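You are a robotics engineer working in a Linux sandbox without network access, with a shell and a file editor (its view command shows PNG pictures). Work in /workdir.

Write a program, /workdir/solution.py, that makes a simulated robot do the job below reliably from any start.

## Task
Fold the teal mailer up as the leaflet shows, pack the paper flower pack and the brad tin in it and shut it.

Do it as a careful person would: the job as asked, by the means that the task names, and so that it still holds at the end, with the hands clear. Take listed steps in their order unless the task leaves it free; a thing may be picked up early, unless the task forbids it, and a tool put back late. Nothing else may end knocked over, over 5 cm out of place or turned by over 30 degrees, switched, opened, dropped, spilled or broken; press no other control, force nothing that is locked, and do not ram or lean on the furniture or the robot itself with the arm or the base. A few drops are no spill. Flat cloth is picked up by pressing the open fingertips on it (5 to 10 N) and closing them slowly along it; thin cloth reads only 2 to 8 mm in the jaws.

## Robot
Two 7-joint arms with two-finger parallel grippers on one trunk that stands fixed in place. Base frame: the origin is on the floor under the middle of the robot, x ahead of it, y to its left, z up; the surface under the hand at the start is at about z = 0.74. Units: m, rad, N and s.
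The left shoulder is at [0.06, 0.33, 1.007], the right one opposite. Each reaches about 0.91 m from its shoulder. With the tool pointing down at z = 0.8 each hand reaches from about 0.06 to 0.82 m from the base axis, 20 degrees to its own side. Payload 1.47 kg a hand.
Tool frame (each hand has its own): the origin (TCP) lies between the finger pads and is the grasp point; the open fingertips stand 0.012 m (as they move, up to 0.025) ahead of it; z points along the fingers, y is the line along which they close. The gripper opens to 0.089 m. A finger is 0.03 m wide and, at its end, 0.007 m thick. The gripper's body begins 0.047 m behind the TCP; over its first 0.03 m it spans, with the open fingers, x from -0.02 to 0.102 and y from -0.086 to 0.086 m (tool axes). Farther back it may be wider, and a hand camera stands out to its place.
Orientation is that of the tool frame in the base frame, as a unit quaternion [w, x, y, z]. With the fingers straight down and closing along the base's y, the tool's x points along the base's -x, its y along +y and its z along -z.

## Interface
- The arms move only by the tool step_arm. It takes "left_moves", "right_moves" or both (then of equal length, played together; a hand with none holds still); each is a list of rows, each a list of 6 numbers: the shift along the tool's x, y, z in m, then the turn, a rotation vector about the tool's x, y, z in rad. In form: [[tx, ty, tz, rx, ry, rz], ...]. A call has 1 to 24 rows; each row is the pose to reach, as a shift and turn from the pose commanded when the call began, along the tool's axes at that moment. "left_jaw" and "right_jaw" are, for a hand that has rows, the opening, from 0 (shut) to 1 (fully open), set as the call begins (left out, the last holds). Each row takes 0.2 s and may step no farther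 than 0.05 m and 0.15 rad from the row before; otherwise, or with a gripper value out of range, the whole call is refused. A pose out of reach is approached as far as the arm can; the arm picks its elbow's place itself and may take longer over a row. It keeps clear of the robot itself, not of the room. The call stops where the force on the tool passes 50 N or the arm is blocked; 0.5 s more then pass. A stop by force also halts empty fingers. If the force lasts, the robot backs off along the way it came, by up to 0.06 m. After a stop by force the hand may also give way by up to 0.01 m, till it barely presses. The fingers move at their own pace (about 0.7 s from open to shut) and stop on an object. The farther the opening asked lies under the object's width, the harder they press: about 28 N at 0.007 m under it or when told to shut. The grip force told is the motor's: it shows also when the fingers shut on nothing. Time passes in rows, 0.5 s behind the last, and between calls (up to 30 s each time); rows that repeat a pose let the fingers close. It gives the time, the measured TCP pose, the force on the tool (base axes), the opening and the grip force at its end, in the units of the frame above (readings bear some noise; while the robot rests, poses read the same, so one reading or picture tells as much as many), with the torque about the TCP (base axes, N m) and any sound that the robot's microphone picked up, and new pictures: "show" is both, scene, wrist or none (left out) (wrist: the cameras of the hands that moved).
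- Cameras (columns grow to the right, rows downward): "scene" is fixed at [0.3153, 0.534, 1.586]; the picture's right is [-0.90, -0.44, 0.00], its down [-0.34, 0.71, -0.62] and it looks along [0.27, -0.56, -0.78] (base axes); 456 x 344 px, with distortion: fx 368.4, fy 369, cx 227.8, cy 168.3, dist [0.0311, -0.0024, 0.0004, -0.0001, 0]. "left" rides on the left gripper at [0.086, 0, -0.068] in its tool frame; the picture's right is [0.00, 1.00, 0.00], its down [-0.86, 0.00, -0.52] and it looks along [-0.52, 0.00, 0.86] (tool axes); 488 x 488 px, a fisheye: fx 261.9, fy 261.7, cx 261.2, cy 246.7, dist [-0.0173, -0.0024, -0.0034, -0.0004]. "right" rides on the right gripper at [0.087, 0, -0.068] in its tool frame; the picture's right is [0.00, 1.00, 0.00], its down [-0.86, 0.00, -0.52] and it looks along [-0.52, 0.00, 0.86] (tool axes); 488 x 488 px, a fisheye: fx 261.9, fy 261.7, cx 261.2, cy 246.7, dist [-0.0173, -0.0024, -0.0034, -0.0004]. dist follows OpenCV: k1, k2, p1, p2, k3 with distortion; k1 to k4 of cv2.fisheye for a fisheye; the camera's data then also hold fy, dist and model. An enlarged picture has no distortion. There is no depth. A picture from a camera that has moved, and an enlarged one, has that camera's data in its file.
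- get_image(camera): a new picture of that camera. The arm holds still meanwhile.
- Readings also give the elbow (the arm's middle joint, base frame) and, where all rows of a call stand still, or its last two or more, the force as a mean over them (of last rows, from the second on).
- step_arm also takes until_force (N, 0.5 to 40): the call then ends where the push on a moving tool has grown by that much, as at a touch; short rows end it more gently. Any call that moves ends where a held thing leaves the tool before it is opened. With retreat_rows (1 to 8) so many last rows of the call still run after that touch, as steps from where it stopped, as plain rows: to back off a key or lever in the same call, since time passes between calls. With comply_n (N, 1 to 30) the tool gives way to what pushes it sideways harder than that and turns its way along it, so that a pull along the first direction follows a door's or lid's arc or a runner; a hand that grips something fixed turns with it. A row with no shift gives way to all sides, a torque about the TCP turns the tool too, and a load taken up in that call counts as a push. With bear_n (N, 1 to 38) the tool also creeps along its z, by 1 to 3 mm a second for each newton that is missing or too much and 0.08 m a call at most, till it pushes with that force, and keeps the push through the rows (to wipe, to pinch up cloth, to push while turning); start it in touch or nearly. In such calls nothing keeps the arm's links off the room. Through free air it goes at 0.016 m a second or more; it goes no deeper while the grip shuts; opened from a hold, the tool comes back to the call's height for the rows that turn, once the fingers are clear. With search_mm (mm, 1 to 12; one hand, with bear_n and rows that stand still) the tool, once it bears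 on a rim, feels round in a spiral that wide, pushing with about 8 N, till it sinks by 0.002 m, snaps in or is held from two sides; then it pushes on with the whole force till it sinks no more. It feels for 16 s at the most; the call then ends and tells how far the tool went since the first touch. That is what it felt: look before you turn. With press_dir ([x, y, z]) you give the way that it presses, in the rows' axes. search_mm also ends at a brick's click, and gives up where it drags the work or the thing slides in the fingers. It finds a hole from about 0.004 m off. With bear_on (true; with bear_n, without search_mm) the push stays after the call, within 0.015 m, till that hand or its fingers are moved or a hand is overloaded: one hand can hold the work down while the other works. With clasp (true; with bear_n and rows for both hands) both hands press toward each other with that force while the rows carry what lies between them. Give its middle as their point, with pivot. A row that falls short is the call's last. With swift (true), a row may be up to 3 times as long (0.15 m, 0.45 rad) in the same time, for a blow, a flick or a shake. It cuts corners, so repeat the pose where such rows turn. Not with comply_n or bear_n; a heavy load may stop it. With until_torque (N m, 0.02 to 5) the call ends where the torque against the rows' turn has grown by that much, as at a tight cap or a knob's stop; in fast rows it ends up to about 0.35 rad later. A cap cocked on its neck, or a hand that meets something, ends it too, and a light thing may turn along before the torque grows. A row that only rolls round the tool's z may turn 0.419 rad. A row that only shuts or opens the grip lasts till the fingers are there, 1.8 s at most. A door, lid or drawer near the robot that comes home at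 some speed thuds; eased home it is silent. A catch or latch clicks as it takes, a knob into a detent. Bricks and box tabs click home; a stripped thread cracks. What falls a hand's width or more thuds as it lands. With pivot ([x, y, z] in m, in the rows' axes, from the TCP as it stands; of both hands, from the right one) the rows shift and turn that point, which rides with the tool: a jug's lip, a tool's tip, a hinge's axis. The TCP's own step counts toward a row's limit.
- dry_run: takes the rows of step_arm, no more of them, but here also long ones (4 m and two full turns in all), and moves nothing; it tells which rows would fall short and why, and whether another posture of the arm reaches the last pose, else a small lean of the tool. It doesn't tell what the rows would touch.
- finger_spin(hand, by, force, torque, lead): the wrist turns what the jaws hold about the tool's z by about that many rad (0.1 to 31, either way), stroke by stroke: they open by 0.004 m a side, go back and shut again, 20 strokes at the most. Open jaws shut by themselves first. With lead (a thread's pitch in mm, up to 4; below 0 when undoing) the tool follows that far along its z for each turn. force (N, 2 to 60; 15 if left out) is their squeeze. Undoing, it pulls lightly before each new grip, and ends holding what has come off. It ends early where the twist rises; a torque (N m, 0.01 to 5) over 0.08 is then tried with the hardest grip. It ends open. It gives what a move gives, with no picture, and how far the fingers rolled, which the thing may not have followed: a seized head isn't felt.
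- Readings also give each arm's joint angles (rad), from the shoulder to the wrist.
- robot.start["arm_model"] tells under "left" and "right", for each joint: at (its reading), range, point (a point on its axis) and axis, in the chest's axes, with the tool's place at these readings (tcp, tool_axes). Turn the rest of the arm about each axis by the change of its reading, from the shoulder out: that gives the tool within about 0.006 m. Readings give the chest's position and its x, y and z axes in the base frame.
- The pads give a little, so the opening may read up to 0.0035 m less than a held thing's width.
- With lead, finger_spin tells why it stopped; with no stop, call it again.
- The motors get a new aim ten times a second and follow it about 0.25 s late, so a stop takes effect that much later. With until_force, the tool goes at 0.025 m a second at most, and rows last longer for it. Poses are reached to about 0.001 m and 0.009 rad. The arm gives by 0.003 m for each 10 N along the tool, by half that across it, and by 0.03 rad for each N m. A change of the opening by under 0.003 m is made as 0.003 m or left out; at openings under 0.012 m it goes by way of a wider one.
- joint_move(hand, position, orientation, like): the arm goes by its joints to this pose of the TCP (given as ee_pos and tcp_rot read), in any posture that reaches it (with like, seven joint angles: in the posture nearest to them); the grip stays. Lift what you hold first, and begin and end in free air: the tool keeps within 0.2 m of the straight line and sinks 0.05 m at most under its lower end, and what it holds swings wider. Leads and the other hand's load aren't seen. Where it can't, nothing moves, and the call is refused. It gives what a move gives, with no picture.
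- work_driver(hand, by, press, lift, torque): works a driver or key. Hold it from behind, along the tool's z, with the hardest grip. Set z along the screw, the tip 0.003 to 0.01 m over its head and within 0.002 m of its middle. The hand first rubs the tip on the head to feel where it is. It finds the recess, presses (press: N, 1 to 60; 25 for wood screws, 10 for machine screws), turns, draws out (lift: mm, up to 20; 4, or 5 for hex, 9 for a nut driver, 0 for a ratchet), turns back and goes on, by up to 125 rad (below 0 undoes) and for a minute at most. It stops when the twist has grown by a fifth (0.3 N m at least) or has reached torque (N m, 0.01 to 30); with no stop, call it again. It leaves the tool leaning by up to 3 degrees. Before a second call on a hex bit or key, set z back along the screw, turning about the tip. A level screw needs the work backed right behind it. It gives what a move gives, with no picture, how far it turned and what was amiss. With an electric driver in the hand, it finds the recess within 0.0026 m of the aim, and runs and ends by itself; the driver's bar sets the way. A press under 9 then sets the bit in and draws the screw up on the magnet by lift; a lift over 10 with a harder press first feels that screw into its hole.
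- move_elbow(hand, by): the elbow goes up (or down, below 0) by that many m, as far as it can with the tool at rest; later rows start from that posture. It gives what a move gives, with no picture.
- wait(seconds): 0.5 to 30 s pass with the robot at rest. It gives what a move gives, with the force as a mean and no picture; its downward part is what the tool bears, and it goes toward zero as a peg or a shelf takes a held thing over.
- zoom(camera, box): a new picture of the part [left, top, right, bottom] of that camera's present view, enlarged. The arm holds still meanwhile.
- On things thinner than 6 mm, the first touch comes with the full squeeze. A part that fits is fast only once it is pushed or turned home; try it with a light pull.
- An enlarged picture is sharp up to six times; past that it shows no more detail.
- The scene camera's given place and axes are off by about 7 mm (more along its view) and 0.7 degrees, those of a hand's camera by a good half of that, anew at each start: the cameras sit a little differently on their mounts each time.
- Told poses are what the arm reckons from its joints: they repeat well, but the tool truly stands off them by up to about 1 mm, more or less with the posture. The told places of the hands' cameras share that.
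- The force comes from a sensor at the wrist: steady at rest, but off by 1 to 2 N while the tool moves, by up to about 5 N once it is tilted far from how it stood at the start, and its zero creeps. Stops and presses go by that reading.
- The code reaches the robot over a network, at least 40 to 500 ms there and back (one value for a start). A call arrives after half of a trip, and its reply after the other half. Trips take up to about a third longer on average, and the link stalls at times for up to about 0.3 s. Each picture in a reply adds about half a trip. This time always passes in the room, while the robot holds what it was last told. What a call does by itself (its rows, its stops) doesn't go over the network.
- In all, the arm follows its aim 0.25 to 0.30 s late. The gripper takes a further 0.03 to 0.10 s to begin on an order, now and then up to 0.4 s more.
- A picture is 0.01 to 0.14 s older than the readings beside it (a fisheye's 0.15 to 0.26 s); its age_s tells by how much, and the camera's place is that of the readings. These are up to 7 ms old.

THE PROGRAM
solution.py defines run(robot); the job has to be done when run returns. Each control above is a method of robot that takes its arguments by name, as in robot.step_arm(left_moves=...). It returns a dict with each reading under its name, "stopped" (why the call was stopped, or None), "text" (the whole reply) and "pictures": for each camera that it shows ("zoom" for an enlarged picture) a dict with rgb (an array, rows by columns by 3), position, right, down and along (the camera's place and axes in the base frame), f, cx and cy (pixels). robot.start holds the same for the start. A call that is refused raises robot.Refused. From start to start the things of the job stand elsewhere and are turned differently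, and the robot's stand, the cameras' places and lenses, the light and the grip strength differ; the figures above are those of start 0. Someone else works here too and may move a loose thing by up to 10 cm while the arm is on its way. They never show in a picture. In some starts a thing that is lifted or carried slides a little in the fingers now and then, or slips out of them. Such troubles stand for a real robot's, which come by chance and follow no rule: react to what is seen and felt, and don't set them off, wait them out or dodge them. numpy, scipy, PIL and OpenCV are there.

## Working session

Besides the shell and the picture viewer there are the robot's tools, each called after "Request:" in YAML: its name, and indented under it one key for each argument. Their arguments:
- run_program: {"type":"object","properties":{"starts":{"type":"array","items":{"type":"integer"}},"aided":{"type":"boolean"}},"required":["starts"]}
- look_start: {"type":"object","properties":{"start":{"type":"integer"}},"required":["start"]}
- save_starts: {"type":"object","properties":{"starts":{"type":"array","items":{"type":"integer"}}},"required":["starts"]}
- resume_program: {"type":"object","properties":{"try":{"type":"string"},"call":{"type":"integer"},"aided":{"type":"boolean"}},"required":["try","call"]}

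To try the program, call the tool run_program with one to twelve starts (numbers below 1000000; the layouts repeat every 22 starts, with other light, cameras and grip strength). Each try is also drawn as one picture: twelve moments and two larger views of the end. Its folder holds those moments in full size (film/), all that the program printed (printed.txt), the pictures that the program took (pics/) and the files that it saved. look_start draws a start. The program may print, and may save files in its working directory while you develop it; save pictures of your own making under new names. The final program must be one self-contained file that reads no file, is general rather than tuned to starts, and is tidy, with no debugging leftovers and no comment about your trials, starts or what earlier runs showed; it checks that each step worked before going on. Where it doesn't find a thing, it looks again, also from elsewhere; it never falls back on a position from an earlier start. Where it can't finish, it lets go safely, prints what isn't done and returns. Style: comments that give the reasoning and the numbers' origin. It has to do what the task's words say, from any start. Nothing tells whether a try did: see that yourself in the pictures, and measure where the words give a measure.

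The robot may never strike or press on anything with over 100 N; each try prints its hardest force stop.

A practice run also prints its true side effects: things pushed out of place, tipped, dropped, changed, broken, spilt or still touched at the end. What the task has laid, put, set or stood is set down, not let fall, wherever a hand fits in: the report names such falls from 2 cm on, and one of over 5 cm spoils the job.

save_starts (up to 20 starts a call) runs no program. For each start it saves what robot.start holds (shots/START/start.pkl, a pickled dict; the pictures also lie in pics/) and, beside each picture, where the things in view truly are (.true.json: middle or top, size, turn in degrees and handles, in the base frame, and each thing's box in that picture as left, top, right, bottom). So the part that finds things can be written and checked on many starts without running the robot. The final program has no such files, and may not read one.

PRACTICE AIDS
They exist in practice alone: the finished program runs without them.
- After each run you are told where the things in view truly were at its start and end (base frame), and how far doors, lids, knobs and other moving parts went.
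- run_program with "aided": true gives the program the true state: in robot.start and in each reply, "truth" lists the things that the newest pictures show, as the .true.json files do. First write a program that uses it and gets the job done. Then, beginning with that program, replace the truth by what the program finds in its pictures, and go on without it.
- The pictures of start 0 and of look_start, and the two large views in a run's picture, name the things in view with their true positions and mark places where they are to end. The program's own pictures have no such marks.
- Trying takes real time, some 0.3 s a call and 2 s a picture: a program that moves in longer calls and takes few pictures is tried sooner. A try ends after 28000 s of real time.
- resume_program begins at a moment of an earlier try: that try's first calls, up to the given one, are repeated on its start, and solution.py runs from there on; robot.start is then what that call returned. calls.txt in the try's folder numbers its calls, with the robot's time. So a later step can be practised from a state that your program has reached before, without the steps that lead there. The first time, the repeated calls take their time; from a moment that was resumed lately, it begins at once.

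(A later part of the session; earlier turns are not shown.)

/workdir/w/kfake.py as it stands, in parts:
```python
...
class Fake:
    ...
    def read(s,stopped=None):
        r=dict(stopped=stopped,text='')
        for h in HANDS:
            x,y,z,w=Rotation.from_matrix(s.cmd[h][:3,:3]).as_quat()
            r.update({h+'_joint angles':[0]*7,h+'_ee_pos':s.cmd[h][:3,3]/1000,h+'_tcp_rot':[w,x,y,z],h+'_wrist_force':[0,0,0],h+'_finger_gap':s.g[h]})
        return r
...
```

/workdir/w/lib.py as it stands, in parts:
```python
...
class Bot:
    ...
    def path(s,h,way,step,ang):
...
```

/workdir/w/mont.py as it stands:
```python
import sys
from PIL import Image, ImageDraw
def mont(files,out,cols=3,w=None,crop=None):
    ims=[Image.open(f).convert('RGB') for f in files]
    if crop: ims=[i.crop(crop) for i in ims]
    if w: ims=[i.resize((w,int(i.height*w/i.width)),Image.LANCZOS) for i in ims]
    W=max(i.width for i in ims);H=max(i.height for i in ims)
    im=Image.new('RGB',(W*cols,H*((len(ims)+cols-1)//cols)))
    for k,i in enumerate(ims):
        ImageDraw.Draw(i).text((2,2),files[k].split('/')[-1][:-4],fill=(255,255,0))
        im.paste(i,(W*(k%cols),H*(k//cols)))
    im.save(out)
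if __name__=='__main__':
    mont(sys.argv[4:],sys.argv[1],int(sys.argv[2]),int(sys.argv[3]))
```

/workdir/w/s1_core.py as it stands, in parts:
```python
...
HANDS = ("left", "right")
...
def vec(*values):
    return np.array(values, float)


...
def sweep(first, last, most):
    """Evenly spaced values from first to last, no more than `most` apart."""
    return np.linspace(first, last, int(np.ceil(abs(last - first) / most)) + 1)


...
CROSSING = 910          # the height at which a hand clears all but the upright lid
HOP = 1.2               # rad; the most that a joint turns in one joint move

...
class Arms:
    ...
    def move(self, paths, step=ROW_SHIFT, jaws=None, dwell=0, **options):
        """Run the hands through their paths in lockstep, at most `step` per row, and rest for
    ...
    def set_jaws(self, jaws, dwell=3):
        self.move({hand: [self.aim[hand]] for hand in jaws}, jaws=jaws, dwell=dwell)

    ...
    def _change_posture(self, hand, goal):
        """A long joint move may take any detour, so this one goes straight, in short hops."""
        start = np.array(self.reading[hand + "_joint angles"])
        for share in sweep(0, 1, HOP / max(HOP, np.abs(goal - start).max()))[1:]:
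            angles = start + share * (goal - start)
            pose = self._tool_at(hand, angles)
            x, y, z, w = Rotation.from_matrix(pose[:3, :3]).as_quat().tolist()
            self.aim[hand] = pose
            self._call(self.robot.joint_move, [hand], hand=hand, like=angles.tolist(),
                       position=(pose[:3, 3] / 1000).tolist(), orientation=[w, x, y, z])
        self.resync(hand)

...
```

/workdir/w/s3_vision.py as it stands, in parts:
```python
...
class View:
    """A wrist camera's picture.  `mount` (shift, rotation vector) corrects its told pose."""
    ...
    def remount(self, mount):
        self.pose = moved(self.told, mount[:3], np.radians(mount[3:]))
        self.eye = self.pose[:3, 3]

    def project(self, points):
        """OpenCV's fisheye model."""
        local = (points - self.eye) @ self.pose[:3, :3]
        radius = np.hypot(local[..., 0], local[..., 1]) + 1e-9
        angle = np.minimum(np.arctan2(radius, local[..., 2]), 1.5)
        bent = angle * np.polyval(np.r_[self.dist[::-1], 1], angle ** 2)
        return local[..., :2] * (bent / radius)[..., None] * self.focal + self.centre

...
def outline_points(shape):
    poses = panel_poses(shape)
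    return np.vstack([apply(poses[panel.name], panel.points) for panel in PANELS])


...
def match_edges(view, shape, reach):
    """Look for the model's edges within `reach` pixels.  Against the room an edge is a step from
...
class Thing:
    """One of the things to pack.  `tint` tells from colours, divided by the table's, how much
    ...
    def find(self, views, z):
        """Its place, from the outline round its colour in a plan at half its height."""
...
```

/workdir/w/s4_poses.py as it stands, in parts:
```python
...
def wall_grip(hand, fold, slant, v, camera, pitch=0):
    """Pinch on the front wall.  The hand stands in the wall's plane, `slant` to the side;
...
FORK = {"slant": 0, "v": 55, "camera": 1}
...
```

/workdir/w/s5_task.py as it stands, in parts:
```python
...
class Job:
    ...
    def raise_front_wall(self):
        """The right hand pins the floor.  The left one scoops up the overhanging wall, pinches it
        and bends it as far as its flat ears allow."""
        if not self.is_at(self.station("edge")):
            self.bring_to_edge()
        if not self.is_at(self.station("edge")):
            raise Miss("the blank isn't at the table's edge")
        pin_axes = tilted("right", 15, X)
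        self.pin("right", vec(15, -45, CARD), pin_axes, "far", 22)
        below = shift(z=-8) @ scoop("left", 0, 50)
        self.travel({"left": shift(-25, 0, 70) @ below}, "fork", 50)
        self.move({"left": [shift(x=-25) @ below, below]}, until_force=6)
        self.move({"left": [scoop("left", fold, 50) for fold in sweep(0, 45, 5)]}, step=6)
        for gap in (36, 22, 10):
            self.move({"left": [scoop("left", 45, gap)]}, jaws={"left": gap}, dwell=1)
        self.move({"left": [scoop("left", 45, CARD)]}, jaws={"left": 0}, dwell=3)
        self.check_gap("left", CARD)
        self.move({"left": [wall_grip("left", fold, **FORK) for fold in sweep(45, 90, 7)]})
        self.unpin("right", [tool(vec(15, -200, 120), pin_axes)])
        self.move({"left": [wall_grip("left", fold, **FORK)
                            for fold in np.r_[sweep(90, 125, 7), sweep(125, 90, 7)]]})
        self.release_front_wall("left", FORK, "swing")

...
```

Request:
run_program:
  starts: [3]
  aided: true

```text
start 3: the program ran to its end; ended at 80 s after 45 calls; force stops 0; side effects: none; picture: runs/050_start3/film.png
truly, at the start (base frame, m): teal mailer middle [0.556, -0.164, 0.741], turned -101.0 degrees; paper flower pack middle [0.634, 0.274, 0.749], turned -11.0 degrees; teal mailer inside top [0.56, -0.164, 0.743], turned -101.0 degrees; brad tin middle [0.655, -0.373, 0.749], turned 40.0 degrees; teal mailer right inner wall middle [0.521, -0.346, 0.741], turned to 0.0 degrees (shut 90.0, open 0.0); teal mailer right wall top middle [0.527, -0.314, 0.741], turned to 0.0 degrees (shut 90.0, open 0.0); teal mailer right front ear middle [0.454, -0.255, 0.741], turned to -0.0 degrees (shut 90.0, open 0.0); teal mailer right outer wall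 middle [0.533, -0.28, 0.741], turned to -0.0 degrees (shut 90.0, open 0.0); teal mailer right back ear middle [0.616, -0.286, 0.741], turned to 0.0 degrees (shut 90.0, open 0.0); teal mailer left front ear middle [0.495, -0.042, 0.741], turned to -0.0 degrees (shut 90.0, open 0.0); teal mailer left inner wall middle [0.591, 0.019, 0.741], turned to 0.0 degrees (shut 90.0, open 0.0); teal mailer left wall top middle [0.585, -0.013, 0.741], turned to 0.0 degrees (shut 90.0, open 0.0); teal mailer front wall middle [0.474, -0.148, 0.741], turned to 0.0 degrees (shut 90.0, open 0.0); teal mailer left outer wall middle [0.578, -0.047, 0.741], turned to -0.0 degrees (shut 90.0, open 0.0); teal mailer right lid wing middle [0.701, -0.293, 0.741], turned to 0.0 degrees (shut 90.0, open 0.0); teal mailer back wall middle [0.638, -0.179, 0.741], turned to -0.0 degrees (shut 90.0, open 0.0)
truly, at the end (base frame, m): teal mailer middle [0.556, -0.164, 0.741], turned -101.0 degrees; paper flower pack middle [0.634, 0.274, 0.749], turned -11.0 degrees; teal mailer inside top [0.56, -0.164, 0.743], turned -101.0 degrees; brad tin middle [0.655, -0.373, 0.749], turned 40.0 degrees; teal mailer right outer wall middle [0.533, -0.28, 0.741], turned to -0.0 degrees (shut 90.0, open 0.0); teal mailer right front ear middle [0.454, -0.255, 0.741], turned to -0.0 degrees (shut 90.0, open 0.0); teal mailer front wall middle [0.474, -0.148, 0.741], turned to 0.0 degrees (shut 90.0, open 0.0); teal mailer right wall top middle [0.527, -0.314, 0.741], turned to 0.0 degrees (shut 90.0, open 0.0); teal mailer right back ear middle [0.616, -0.286, 0.741], turned to 0.0 degrees (shut 90.0, open 0.0); teal mailer right inner wall middle [0.521, -0.346, 0.741], turned to 0.0 degrees (shut 90.0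, open 0.0); teal mailer back wall middle [0.638, -0.179, 0.741], turned to -0.0 degrees (shut 90.0, open 0.0); teal mailer left front ear middle [0.495, -0.042, 0.741], turned to -0.0 degrees (shut 90.0, open 0.0); teal mailer left outer wall middle [0.578, -0.047, 0.741], turned to -0.0 degrees (shut 90.0, open 0.0); teal mailer right lid wing middle [0.701, -0.293, 0.741], turned to 0.0 degrees (shut 90.0, open 0.0); teal mailer left back ear middle [0.657, -0.073, 0.741], turned to 0.0 degrees (shut 90.0, open 0.0); teal mailer lid middle [0.719, -0.195, 0.741], turned to -0.0 degrees (shut 90.0, open 0.0)
truly, parts that move: teal mailer right inner wall turns from 90 (shut) to 0 (open) degrees: 0 at the start, 0 to 0 on the way, 0 at the end; teal mailer right wall top turns from 90 (shut) to 0 (open) degrees: 0 at the start, 0 to 0 on the way, 0 at the end; teal mailer right front ear turns from 90 (shut) to 0 (open) degrees: -0 at the start, -0 to -0 on the way, -0 at the end; teal mailer right outer wall turns from 90 (shut) to 0 (open) degrees: -0 at the start, -0 to -0 on the way, -0 at the end; teal mailer right back ear turns from 90 (shut) to 0 (open) degrees: 0 at the start, 0 to 0 on the way, 0 at the end; teal mailer left front ear turns from 90 (shut) to 0 (open) degrees: -0 at the start, -0 to -0 on the way, -0 at the end; teal mailer left inner wall turns from 90 (shut) to 0 (open) degrees: 0 at the start, 0 to 0 on the way, 0 at the end; teal mailer left wall top turns from 90 (shut) to 0 (open) degrees: 0 at the start, 0 to 0 on the way, 0 at the end
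side vise ['ok1.4/0.02', 'ok1.6/0.08', 'ok1.4/0.02', 'ok1.4/0.01', 'ok1.5/0.05', 'ok1.4/0.05', 'ok1.5/0.01', 'ok1.4/0.06']
vise side ['ok2.3/0.07', 'ok2.2/0.04', 'NO(it found no wa)']
side roll ['ok2.0/0.06', 'ok1.4/0.01', 'ok1.4/0.04', 'ok1.4/0.09', 'ok1.5/0.14', 'ok1.6/0.09', 'ok1.5/0.09', 'ok1.4/0.09']
roll side ['ok2.1/0.08', 'ok2.2/0.08', 'ok2.2/0.04']
side roll ['ok2.6/0.02', 'ok2.2/0.07', 'ok2.1/0.02']
roll far ['ok1.9/0.05', 'ok1.9/0.03', 'ok1.9/0.02']
far roll ['ok1.8/0.04', 'ok1.9/0.03', 'ok1.9/0.02']
roll down ['ok1.9/0.05', 'ok1.8/0.04', 'ok1.9/0.01']
down roll ['ok2.0/0.05', 'ok2.0/0.05', 'ok1.9/0.06']
```

```bash
cd /workdir && python3 - <<'E'
p='/workdir/w/s1_core.py'; s=open(p).read()
s=s.replace("HOP = 1.2               # rad; the most that a joint turns in one joint move","HOP = 0.5               # rad a joint move; so the tool never sinks by the 50 that forces a detour")
s=s.replace("np.abs(goal - start).max()","np.abs(goal - start)[:6].max()")
open(p,'w').write(s)
p='/workdir/w/s5_task.py'; s=open(p).read()
s=s.replace('''        self.move({"left": [wall_grip("left", fold, **FORK) for fold in sweep(45, 90, 7)]})
''','''        self.move({"left": [wall_grip("left", fold, **FORK) for fold in sweep(45, 90, 7)]})
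        # The arms give a little under the scoop's thrust; a new grip takes that strain out.
        for gap in (13, 0):
            self.arms.set_jaws({"left": gap})
''')
open(p,'w').write(s)
E
cat > w/vlib.py <<'E'
import sys,pickle,glob,os
exec(''.join(open(f'/workdir/w/{f}.py').read() for f in ('s1_core','s2_mailer','s3_vision','s4_poses','s5_task')))
np.set_printoptions(precision=1,suppress=True,linewidth=200)
def load(run,kind='look'): return [(os.path.basename(f)[:-4],pickle.load(open(f,'rb'))) for f in sorted(glob.glob(f'/workdir/runs/{run}_*/{kind}*.pkl'))]
def views(L,mounts=None): return [View(h,p,(mounts or L['mounts'])[h]) for h,p in L['pics']]
def true_mounts(Ls,skip=()):
    m={h:np.array(v) for h,v in Ls[0]['mounts'].items()}
    for h in HANDS:
        V=[(v,L['true']) for L in Ls for v in views(L,m) if v.hand==h]
        for reach in (6,4,3,3):
            for v,_ in V: v.remount(m[h])
            M=[match_edges(v,s,reach) for v,s in V]; P=[outline_points(s) for _,s in V]
            def mis(x):
                o=[]
                for (v,s),(i,n,p,_),pts in zip(V,M,P): v.remount(x); o.append((v.project(pts[i])*n).sum(1)-p)
                return np.concatenate(o)
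            e=mis(m[h]); J=np.array([(mis(m[h]+.01*d)-e)/.01 for d in np.eye(6)]+[-np.ones(len(e))]).T; c=np.zeros(7)
            for t in (2,1,.7):
                w=1/(1+((e+J@c)/t)**2)**2; c=-np.linalg.solve(J.T*w@J+1e-3*np.eye(7),J.T*w@e)
            m[h]=m[h]+c[:6]
        print(h,np.round(m[h],2).tolist(),'edge bias px',round(c[6],2),'rms',round(np.sqrt((w*(e+J@c)**2).sum()/w.sum()),2),'survey',np.round(Ls[0]['mounts'][h],2).tolist())
    return m
E
cat > /tmp/v1.py <<'E'
exec(open('/workdir/w/vlib.py').read())
for run in ('044','049'):
    Ls=[L for _,L in load(run)]; m=true_mounts(Ls)
    for name,L in load(run,'thing'):
        t=L['T'][L['name']]; th=[x for x in (Thing("paper flower pack", 75, 46, pink, 41),Thing("brad tin", 49, 49, gold, -18)) if x.name==L['name']][0]
        true=vec(1000*t['centre'][0],1000*t['centre'][1],t['yaw']); print(name,L['name'],th.find(views(L),740)-true,th.find(views(L,m),740)-true,t['size'])
        cv2.imwrite(f'/tmp/{run}{name}.png',L['pics'][0][1]['rgb'][...,::-1])
E
python3 /tmp/v1.py; python3 w/mont.py /tmp/m.png 4 400 /tmp/04[49]thing*.png
```

```text
left [0.23, -1.69, -6.75, -0.06, 0.42, -0.01] edge bias px 0.28 rms 0.31 survey [1.86, -1.92, -7.95, -0.04, 0.23, -0.26]
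right [-0.94, -0.38, -0.2, 0.05, 0.04, -0.43] edge bias px 0.14 rms 0.29 survey [-0.98, -0.32, -1.24, 0.0, 0.04, -0.61]
thing016 paper flower pack [ 1.4 -0.3 -0.4] [ 0.5 -0.5 -0.4] [0.075, 0.046, 0.018]
thing018 paper flower pack [ 1.6 -1.1  0.2] [ 0.5 -1.1 -0.1] [0.075, 0.046, 0.018]
thing030 brad tin [   3.8    0.4 -153. ] [   3.7    0.2 -154. ] [0.049, 0.049, 0.018]
thing032 brad tin [ 2.3 -1.8  4.2] [   2.4   -1.  -166.1] [0.049, 0.049, 0.018]
left [3.55, -1.96, -12.01, 0.11, -0.04, -0.4] edge bias px 0.31 rms 0.29 survey [4.66, -1.37, -13.05, 0.11, -0.1, -0.11]
right [0.14, 0.31, -2.65, 0.15, -0.22, 0.64] edge bias px 0.06 rms 0.28 survey [-0.35, -0.54, -2.76, 0.12, -0.17, 0.82]
thing017 paper flower pack [11.4 -9.5 -2.3] [12.2 -8.8 -2.1] [0.075, 0.046, 0.018]
thing019 paper flower pack [-1.4  0.6 -1.1] [-0.2  0.7 -1. ] [0.075, 0.046, 0.018]
thing031 brad tin [ 1.5 -0.5 88. ] [ 2.5 -1.5 88. ] [0.049, 0.049, 0.018]
thing033 brad tin [ 2.5 -1.  88. ] [  1.3  -2.2 133. ] [0.049, 0.049, 0.018]
```

```bash
cd /workdir && ls && ls w && wc -l w/s*.py && cat w/build.sh && cat w/dev.py && cat w/lg.sh
```

```text
__pycache__
pics
runs
shots
solution.py
start0
w
a.png
b.png
build.sh
dev.py
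e1.py
e10.py
e11.py
e12.py
e13.py
e14.py
e15.py
e16.py
e17.py
e18.py
e19.py
e2.py
e20.py
e21.py
e22.py
e3.py
e4.py
e5.py
e6.py
e7.py
e8.py
e9.py
f_ears.py
f_lid.py
f_press.py
f_shut.py
f_side.py
fake.py
geo.py
items.py
k2.py
k3.py
k4.py
k5.py
kfake.py
kfam.py
kin.py
kjm.py
kplan.py
kwall.py
last.sh
lay.py
lg.sh
lib.py
m_left0.png
m_left1.png
m_right0.png
m_right1.png
m_scene0.png
m_scene1.png
mk.sh
model.py
mont.py
ortho.py
plan.py
s1_core.py
s2_mailer.py
s3_vision.py
s4_poses.py
s5_task.py
seeds.py
summ.py
t_flat.py
vlib.py
  245 w/s1_core.py
  116 w/s2_mailer.py
  276 w/s3_vision.py
  190 w/s4_poses.py
  575 w/s5_task.py
   18 w/seeds.py
   17 w/summ.py
 1437 total
#!/bin/bash
# build.sh            -> final program ; build.sh dev [K=V ...] -> with logging ; RUN=dir FROM=step resumes
cd /workdir; cat w/s1_core.py w/s2_mailer.py w/s3_vision.py w/s4_poses.py w/s5_task.py > solution.py
if [ "$1" = dev ]; then cat w/dev.py >> solution.py; shift; for kv in "$@"; do echo "$kv" >> solution.py; done
if [ -n "$FROM" ]; then python3 - >> solution.py <<P
import glob,pickle,sys
b=open(glob.glob('/workdir/runs/${RUN}_*')[0]+'/state_'+'$FROM'.replace(' ','_')+'.pkl','rb').read()
print('FROM =',repr('$FROM')); print('STATE =',repr(b)); print('resume at',pickle.loads(b)['n'],file=sys.stderr)
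P
fi; fi
python3 -m py_compile solution.py


# ======================= development only =======================
import pickle, sys, time as _time
CHEAT = True
FROM = None      # name of the step to begin with when resuming
UNTIL = None
np.set_printoptions(precision=1, suppress=True, linewidth=200)
TN = {'tuck flap': 'flap', 'left lid wing': 'left wing', 'right lid wing': 'right wing'}
short = lambda k: ''.join(w[0] for w in k.split()).upper() if ' ' in k else k


class Spy:
    def __init__(s, robot):
        s.r = robot; s.Refused = robot.Refused; s.start = robot.start; s.n = 0; s.T = {}; s.fresh = set(); s.note(robot.start)
        s.pics = []
    def note(s, r):
        t = r.get('truth')
        if t:
            for x in (t['things'] if isinstance(t, dict) else t):
                k = x['name'].replace('teal mailer ', ''); k = TN.get(k, k); s.T[k] = x; s.fresh.add(k)
    def __getattr__(s, name):
        def call(**k):
            if name != 'get_image': s.fresh = set()
            r = getattr(s.r, name)(**k); s.n += 1; s.note(r)
            if name == 'get_image': s.pics.append((k['camera'], r['pictures'][k['camera']]))
            else:
                f = sys._getframe(); o = []
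                while f:
                    if f.f_code.co_filename == __file__ and f.f_code.co_name not in ('call', '_call', 'run', '<lambda>', 'move'): o.append(f.f_code.co_name[:12])
                    f = f.f_back
                job = s.job; out = f'{s.n} {name[0]} ' + '>'.join([x for i,x in enumerate(o) if x not in o[:i]][:2][::-1])
                F = frame_of(job.shape) if job.shape else np.eye(4)
                for h in HANDS:
                    if h + '_moves' in k or k.get('hand') == h or np.abs(r[h + '_wrist_force']).max() > 4:
                        w, x, y, z = r[h + '_tcp_rot']; T = rigid(Rotation.from_quat([x, y, z, w]).as_matrix(), 1000 * np.array(r[h + '_ee_pos']))
                        out += f" {h[0].upper()}{apply(np.linalg.inv(F) @ T, TIP * Z)} F{np.array(r[h + '_wrist_force'])} g{1000 * r[h + '_finger_gap']:.1f} e{np.linalg.norm((T - job.arms.aim[h])[:3, 3]):.1f}"
                        if name == 'joint_move': out += f" q{np.round(r[h + '_joint angles'], 2).tolist()}"
                x = [l for l in r['text'].split('\n') if not l.startswith(('left_', 'right_', 'chest', 'time', 'taken', 'stops so')) and l.strip() and 'joints allow' not in l]
                if x: out += ' | ' + ' '.join(x)[:200]
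                if s.fresh: out += ' || ' + s.brief()
                with open('log.txt', 'a') as fh: fh.write(' '.join(out.split()).replace('[ ', '[').replace(' ]', ']') + '\n')
            return r
        return call
    def brief(s):
        m = s.T.get('teal mailer'); o = ''
        if 'teal mailer' in s.fresh: o = f"M({1000*m['centre'][0]:.0f},{1000*m['centre'][1]:.0f},{wrap(m['yaw']+90):.0f},t{m['tilt']}) "
        return o + ' '.join(f"{short(k)}={v['now']:.0f}" for k, v in s.T.items() if k in s.fresh and abs(v.get('now', 0)) > .9)
    def shape(s, old):
        m = s.T['teal mailer']; out = dict(old)
        out.update(x=1000 * m['centre'][0], y=1000 * m['centre'][1], yaw=wrap(m['yaw'] + 90))
        for pair in ('outer wall', 'wall top', 'back ear'):
            a, b = 'left ' + pair, 'right ' + pair
            if a in s.fresh and b in s.fresh and pair == 'outer wall':
                d = np.array(s.T[a]['pivot']) - s.T[b]['pivot']; out['yaw'] = np.degrees(np.arctan2(d[1], d[0])) - 90
        for k in out:
            if k in s.fresh and 'now' in s.T[k]: out[k] = s.T[k]['now']
        return out


class DevJob(Job):
    def record(s, kind, before, joints=()):
        spy = s.arms.robot; true = spy.shape(s.shape) if spy.T else None
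        pickle.dump(dict(kind=kind, pics=spy.pics, before=before, after=s.shape, true=true, T=spy.T, fresh=spy.fresh, joints=joints, mounts=s.mounts, edge=s.edge), open(f'look{spy.n:03d}.pkl', 'wb')); spy.pics = []
        names = PLACE + tuple(joints)
        if true: print(f'[{spy.n}] {kind}', ' '.join(f"{short(k)}={true[k]:.0f}({s.shape[k] - true[k]:+.1f}{'' if k in spy.fresh or k in PLACE else '?'})" for k in names))
        else: print(f'[{spy.n}] {kind}', ' '.join(f"{short(k)}={s.shape[k]:.1f}" for k in names))
        if CHEAT and true: s.shape = true
    def survey(s):
        if FROM is None:
            super().survey(); s.record('survey', None); T = s.arms.robot.T
            print('  edge', s.edge, s.mounts, [(t.place, t.name in T and T[t.name]['centre'][:2], t.name in T and T[t.name]['yaw']) for t in s.things])
        else:
            st = pickle.loads(STATE); s.shape, s.edge, s.mounts = st['shape'], st['edge'], st['mounts']
            for t, p in zip(s.things, st['places']): t.place = p
    def look(s, joints):
        before = dict(s.shape)
        try: super().look(joints)
        except Failure:
            if not (CHEAT and s.arms.robot.T): raise
            print('  LOST')
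        finally: s.record('look', before, joints)
    def check_back_wall(s):
        before = dict(s.shape)
        try: super().check_back_wall()
        except Miss:
            if not (CHEAT and s.arms.robot.T): raise
        finally: s.record('wall', before, WALLS[1:])
        if not 85.5 < s.shape['back wall'] < 91: raise Miss('true back wall off')
    def steps(s):
        on = FROM is None
        for step in super().steps():
            on = on or step[0] == FROM
            if not on: continue
            print(f'[{s.arms.robot.n}] == {step[0]}')
            pickle.dump(dict(shape={k: float(v) for k, v in s.shape.items()}, edge=s.edge, mounts=s.mounts, places=[t.place for t in s.things], n=s.arms.robot.n), open(f"state_{step[0].replace(' ', '_')}.pkl", 'wb'))
            yield step
            if step[0] == UNTIL: return


_find = Thing.find
def _find_logged(thing, views, z):
    p = _find(thing, views, z); spy = SPY; t = spy.T.get(thing.name)
    if spy.job.edge is not None and len(spy.pics) <= 2:
        pickle.dump(dict(kind='thing', name=thing.name, pics=spy.pics, T=spy.T, fresh=spy.fresh, mounts=spy.job.mounts, z=z), open(f'thing{spy.n:03d}.pkl', 'wb')); spy.pics = []
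    true = t and vec(1000 * t['centre'][0], 1000 * t['centre'][1], wrap(t['yaw'], 180))
    print(f'[{spy.n}]   {thing.name}', p, '' if t is None or p is None else p - true)
    return true if CHEAT and t and thing.name in spy.fresh else p
Thing.find = _find_logged


def run(robot):
    global SPY
    SPY = Spy(robot); job = SPY.job = DevJob(SPY)
    try: job.run(); print('ALL DONE', SPY.n)
    except (Failure, Miss) as trouble:
        job.let_go(); print(f"Not done: {trouble}")
#!/bin/bash
# lg.sh [from to] : log lines of the newest run (or RUN=nnn) without the travel calls
cd /workdir; d=$(ls -dt runs/${RUN}*/ | head -1); echo $d
if [ -z "$1" ]; then cut -c1-250 $d/printed.txt; else awk -v a=$1 -v b=$2 '$1>=a && $1<=b' $d/log.txt | if [ -z "$ALL" ]; then grep -v -E '^[0-9]+ [sj] [a-z_>]*travel [^|]*(\|\| .*)?$'; else cat; fi | cut -c1-${W:-200}; fi
```

```bash
cd /workdir && cat w/s1_core.py
```

```text
"""Fold the teal mailer, pack the paper flower pack and the brad tin in it and shut it.

The job follows the leaflet: front and back wall up, ears in, side walls up and over till
their tabs click, things in, wings and flap in, lid down.  Folded card springs back to about
0.55 of the angle that it was bent by, so every crease is either bent well past its place or
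held there by one hand till the other has locked it.

Every step starts from a look with both wrist cameras, to which a hinged model of the mailer
is fitted, and ends with another look that tells whether the step has to be done again.

Lengths are in mm, angles in degrees, forces in N; a pose is a 4 x 4 matrix.
"""
import cv2
import numpy as np
from scipy.spatial.transform import Rotation

HANDS = ("left", "right")
SIDE = {"left": 1, "right": -1}
OTHER = {"left": "right", "right": "left"}


class Miss(Exception):
    """A move or a check went wrong; the step may be begun again."""


class Failure(Exception):
    """A step can't be done."""


# ---------------------------------------------------------------------------------------------
# Geometry
# ---------------------------------------------------------------------------------------------

X, Y, Z = np.eye(3)


def sin(degrees):
    return np.sin(np.radians(degrees))


def cos(degrees):
    return np.cos(np.radians(degrees))


def vec(*values):
    return np.array(values, float)


def unit(vectors):
    return vectors / np.linalg.norm(vectors, axis=-1, keepdims=True)


def wrap(degrees, period=360):
    return (degrees + period / 2) % period - period / 2


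def rigid(axes, origin):
    pose = np.eye(4)
    pose[:3, :3], pose[:3, 3] = axes, origin
    return pose


def shift(x=0.0, y=0.0, z=0.0):
    return rigid(np.eye(3), (x, y, z))


def turn(axis, degrees, about=(0, 0, 0)):
    """The turn about a unit axis through a point."""
    axes = cv2.Rodrigues(np.radians(degrees) * np.asarray(axis, float))[0]
    return rigid(axes, about - axes @ about)


def apply(pose, points):
    return np.asarray(points) @ pose[:3, :3].T + pose[:3, 3]


def difference(start, end):
    """Shift and rotation vector (rad) from one pose to another, along the first one's axes."""
    step = np.linalg.inv(start) @ end
    return step[:3, 3], Rotation.from_matrix(step[:3, :3]).as_rotvec()


def moved(pose, offset, rotvec):
    """The inverse of difference."""
    return pose @ rigid(cv2.Rodrigues(np.asarray(rotvec, float))[0], offset)


def sweep(first, last, most):
    """Evenly spaced values from first to last, no more than `most` apart."""
    return np.linspace(first, last, int(np.ceil(abs(last - first) / most)) + 1)


# ---------------------------------------------------------------------------------------------
# Arms
# ---------------------------------------------------------------------------------------------

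WIDE_OPEN = 88.8        # the gap that fully open jaws read
ROW_SHIFT = 45          # a row may take 50 mm ...
ROW_TURN = 0.13         # ... and 0.15 rad
ROWS_PER_CALL = 24

# A joint move swings the tool about, so it is made only here, well beside and above the mailer.
PARKING = {hand: vec(430, SIDE[hand] * 280, 1030) for hand in HANDS}
CROSSING = 910          # the height at which a hand clears all but the upright lid
HOP = 0.5               # rad a joint move; so the tool never sinks by the 50 that forces a detour

# Joint angles at the parking place from which the rows of each kind of work stay inside the
# joint ranges, found with the arm model.  The arms are mirror images, so one set serves both.
POSTURES = {
    "side": [-0.26, -0.19, -0.12, 2.27, 0.85, 1.55, -2.18],
    "down": [0.29, -0.36, -0.13, 2.22, -0.05, 1.28, -1.72],
    "far": [0.17, -0.36, -0.03, 2.22, -0.01, 1.28, 0.2],
    "fork": [0.66, -0.98, -0.48, 2.83, -1.04, 0.64, -0.67],
    "swing": [1.02, -1.03, -1.24, 2.5, 0.25, 0.96, -2.01],
    "vise": [-0.06, -0.15, -0.12, 2.07, -2.66, -0.96, -2.05],
    "roll": [-0.21, 0.02, -0.12, 2.01, -2.43, -1.19, -0.55],
    "wing": [-0.88, -0.41, 0.63, 2.2, 0.64, 1.49, -2.0],
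    "flap": [-0.3, -0.1, -0.14, 2.26, 0.94, 1.67, 0.89],
}


class Arms:
    """Moves the tools along paths of poses in the base frame."""

    def __init__(self, robot):
        self.robot = robot
        self.reading = robot.start
        self.aim = {hand: self.tcp(hand) for hand in HANDS}
        self.heard = ""

    def tcp(self, hand):
        w, x, y, z = self.reading[hand + "_tcp_rot"]
        return rigid(Rotation.from_quat([x, y, z, w]).as_matrix(),
                     1000 * np.array(self.reading[hand + "_ee_pos"]))

    def gap(self, hand):
        return 1000 * self.reading[hand + "_finger_gap"]

    def force(self, hand):
        return np.array(self.reading[hand + "_wrist_force"])

    def resync(self, hand, always=False):
        """Rows count from the pose last commanded, which the robot changes after stops and
        presses.  Where the tool bears no load, the measured pose is that pose, give or take
        the 1 mm and 0.009 rad to which poses are reached."""
        offset, rotvec = difference(self.aim[hand], self.tcp(hand))
        if always or np.linalg.norm(offset) > 2 or np.linalg.norm(rotvec) > 0.018:
            self.aim[hand] = self.tcp(hand)

    def move(self, paths, step=ROW_SHIFT, jaws=None, dwell=0, **options):
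        """Run the hands through their paths in lockstep, at most `step` per row, and rest for
        `dwell` rows.  `jaws` are gaps.  Raises Miss where a call stops or falls short."""
        rows = self._rows(paths, step, dwell)
        for first in range(0, len(next(iter(rows.values()))), ROWS_PER_CALL):
            call = dict(options)
            for hand, poses in rows.items():
                part = poses[first:first + ROWS_PER_CALL]
                steps = [difference(self.aim[hand], pose) for pose in part]
                call[hand + "_moves"] = [np.r_[s / 1000, r].tolist() for s, r in steps]
                if jaws and hand in jaws:
                    call[hand + "_jaw"] = float(min(1.0, jaws[hand] / WIDE_OPEN))
                self.aim[hand] = part[-1]
            self._call(self.robot.step_arm, list(rows), **call)

    def _rows(self, paths, step, dwell):
        rows = {hand: [self.aim[hand]] for hand in paths}
        for index in range(max(len(path) for path in paths.values())):
            legs = {hand: difference(rows[hand][-1], path[min(index, len(path) - 1)])
                    for hand, path in paths.items()}
            count = max(max(np.linalg.norm(s) / step, np.linalg.norm(r) / ROW_TURN, 1)
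                        for s, r in legs.values())
            count = int(np.ceil(count - 1e-6))
            for hand, (s, r) in legs.items():
                start = rows[hand][-1]
                rows[hand] += [moved(start, s * k / count, r * k / count)
                               for k in range(1, count + 1)]
        return {hand: poses[1:] + poses[-1:] * dwell for hand, poses in rows.items()}

    def _call(self, control, hands, **arguments):
        try:
            self.reading = control(**arguments)
            lines = self.reading["text"].splitlines()
            self.heard += " ".join(line for line in lines if line.startswith("heard"))
            trouble = self.reading["stopped"] or " ".join(
                line for line in lines if "out of reach" in line)
        except self.robot.Refused as refusal:
            trouble = f"refused: {refusal}"
        if trouble:
            for hand in hands:
                self.resync(hand, always=True)
            raise Miss(trouble)

    def touch(self, hand, pose):
        """Creep toward a pose till the tool meets something."""
        try:
            self.move({hand: [pose]}, step=2, until_force=3)
        except Miss:
            if self.reading["stopped"]:
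                return
            raise
        raise Miss(f"the {hand} hand touched nothing")

    def set_jaws(self, jaws, dwell=3):
        self.move({hand: [self.aim[hand]] for hand in jaws}, jaws=jaws, dwell=dwell)

    def travel(self, goals, posture, jaws):
        """Bring free hands to their goals by way of the parking place and a posture."""
        def above(pose):
            return shift(z=max(0, CROSSING - pose[2, 3])) @ pose

        for hand in goals:
            self.resync(hand)
        try:
            self.move({hand: [above(self.aim[hand]), rigid(self.aim[hand][:3, :3], PARKING[hand])]
                       for hand in goals})
        except Miss:
            # Falling short on a joint limit does no harm here, for the joint moves make it up.
            if self.reading["stopped"]:
                raise
        for hand in goals:
            self._change_posture(hand, np.array(POSTURES[posture]))
        self.move({hand: [above(goal), goal] for hand, goal in goals.items()},
                  jaws=dict.fromkeys(goals, jaws), dwell=1)
        for hand in goals:
            self.resync(hand)

    def _change_posture(self, hand, goal):
        """A long joint move may take any detour, so this one goes straight, in short hops."""
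        start = np.array(self.reading[hand + "_joint angles"])
        for share in sweep(0, 1, HOP / max(HOP, np.abs(goal - start)[:6].max()))[1:]:
            angles = start + share * (goal - start)
            pose = self._tool_at(hand, angles)
            x, y, z, w = Rotation.from_matrix(pose[:3, :3]).as_quat().tolist()
            self.aim[hand] = pose
            self._call(self.robot.joint_move, [hand], hand=hand, like=angles.tolist(),
                       position=(pose[:3, 3] / 1000).tolist(), orientation=[w, x, y, z])
        self.resync(hand)

    def _tool_at(self, hand, angles):
        model = self.robot.start["arm_model"][hand]
        pose = rigid(np.transpose(self.reading["chest axes"]),
                     1000 * np.array(self.reading["chest position"]))
        for angle, at, axis, point in zip(angles, model["at"], model["axis"], model["point"]):
            pose = pose @ turn(unit(vec(*axis)), np.degrees(angle - at), 1000 * vec(*point))
        return pose @ rigid(np.transpose(model["tool_axes"]), 1000 * vec(*model["tcp"]))
```

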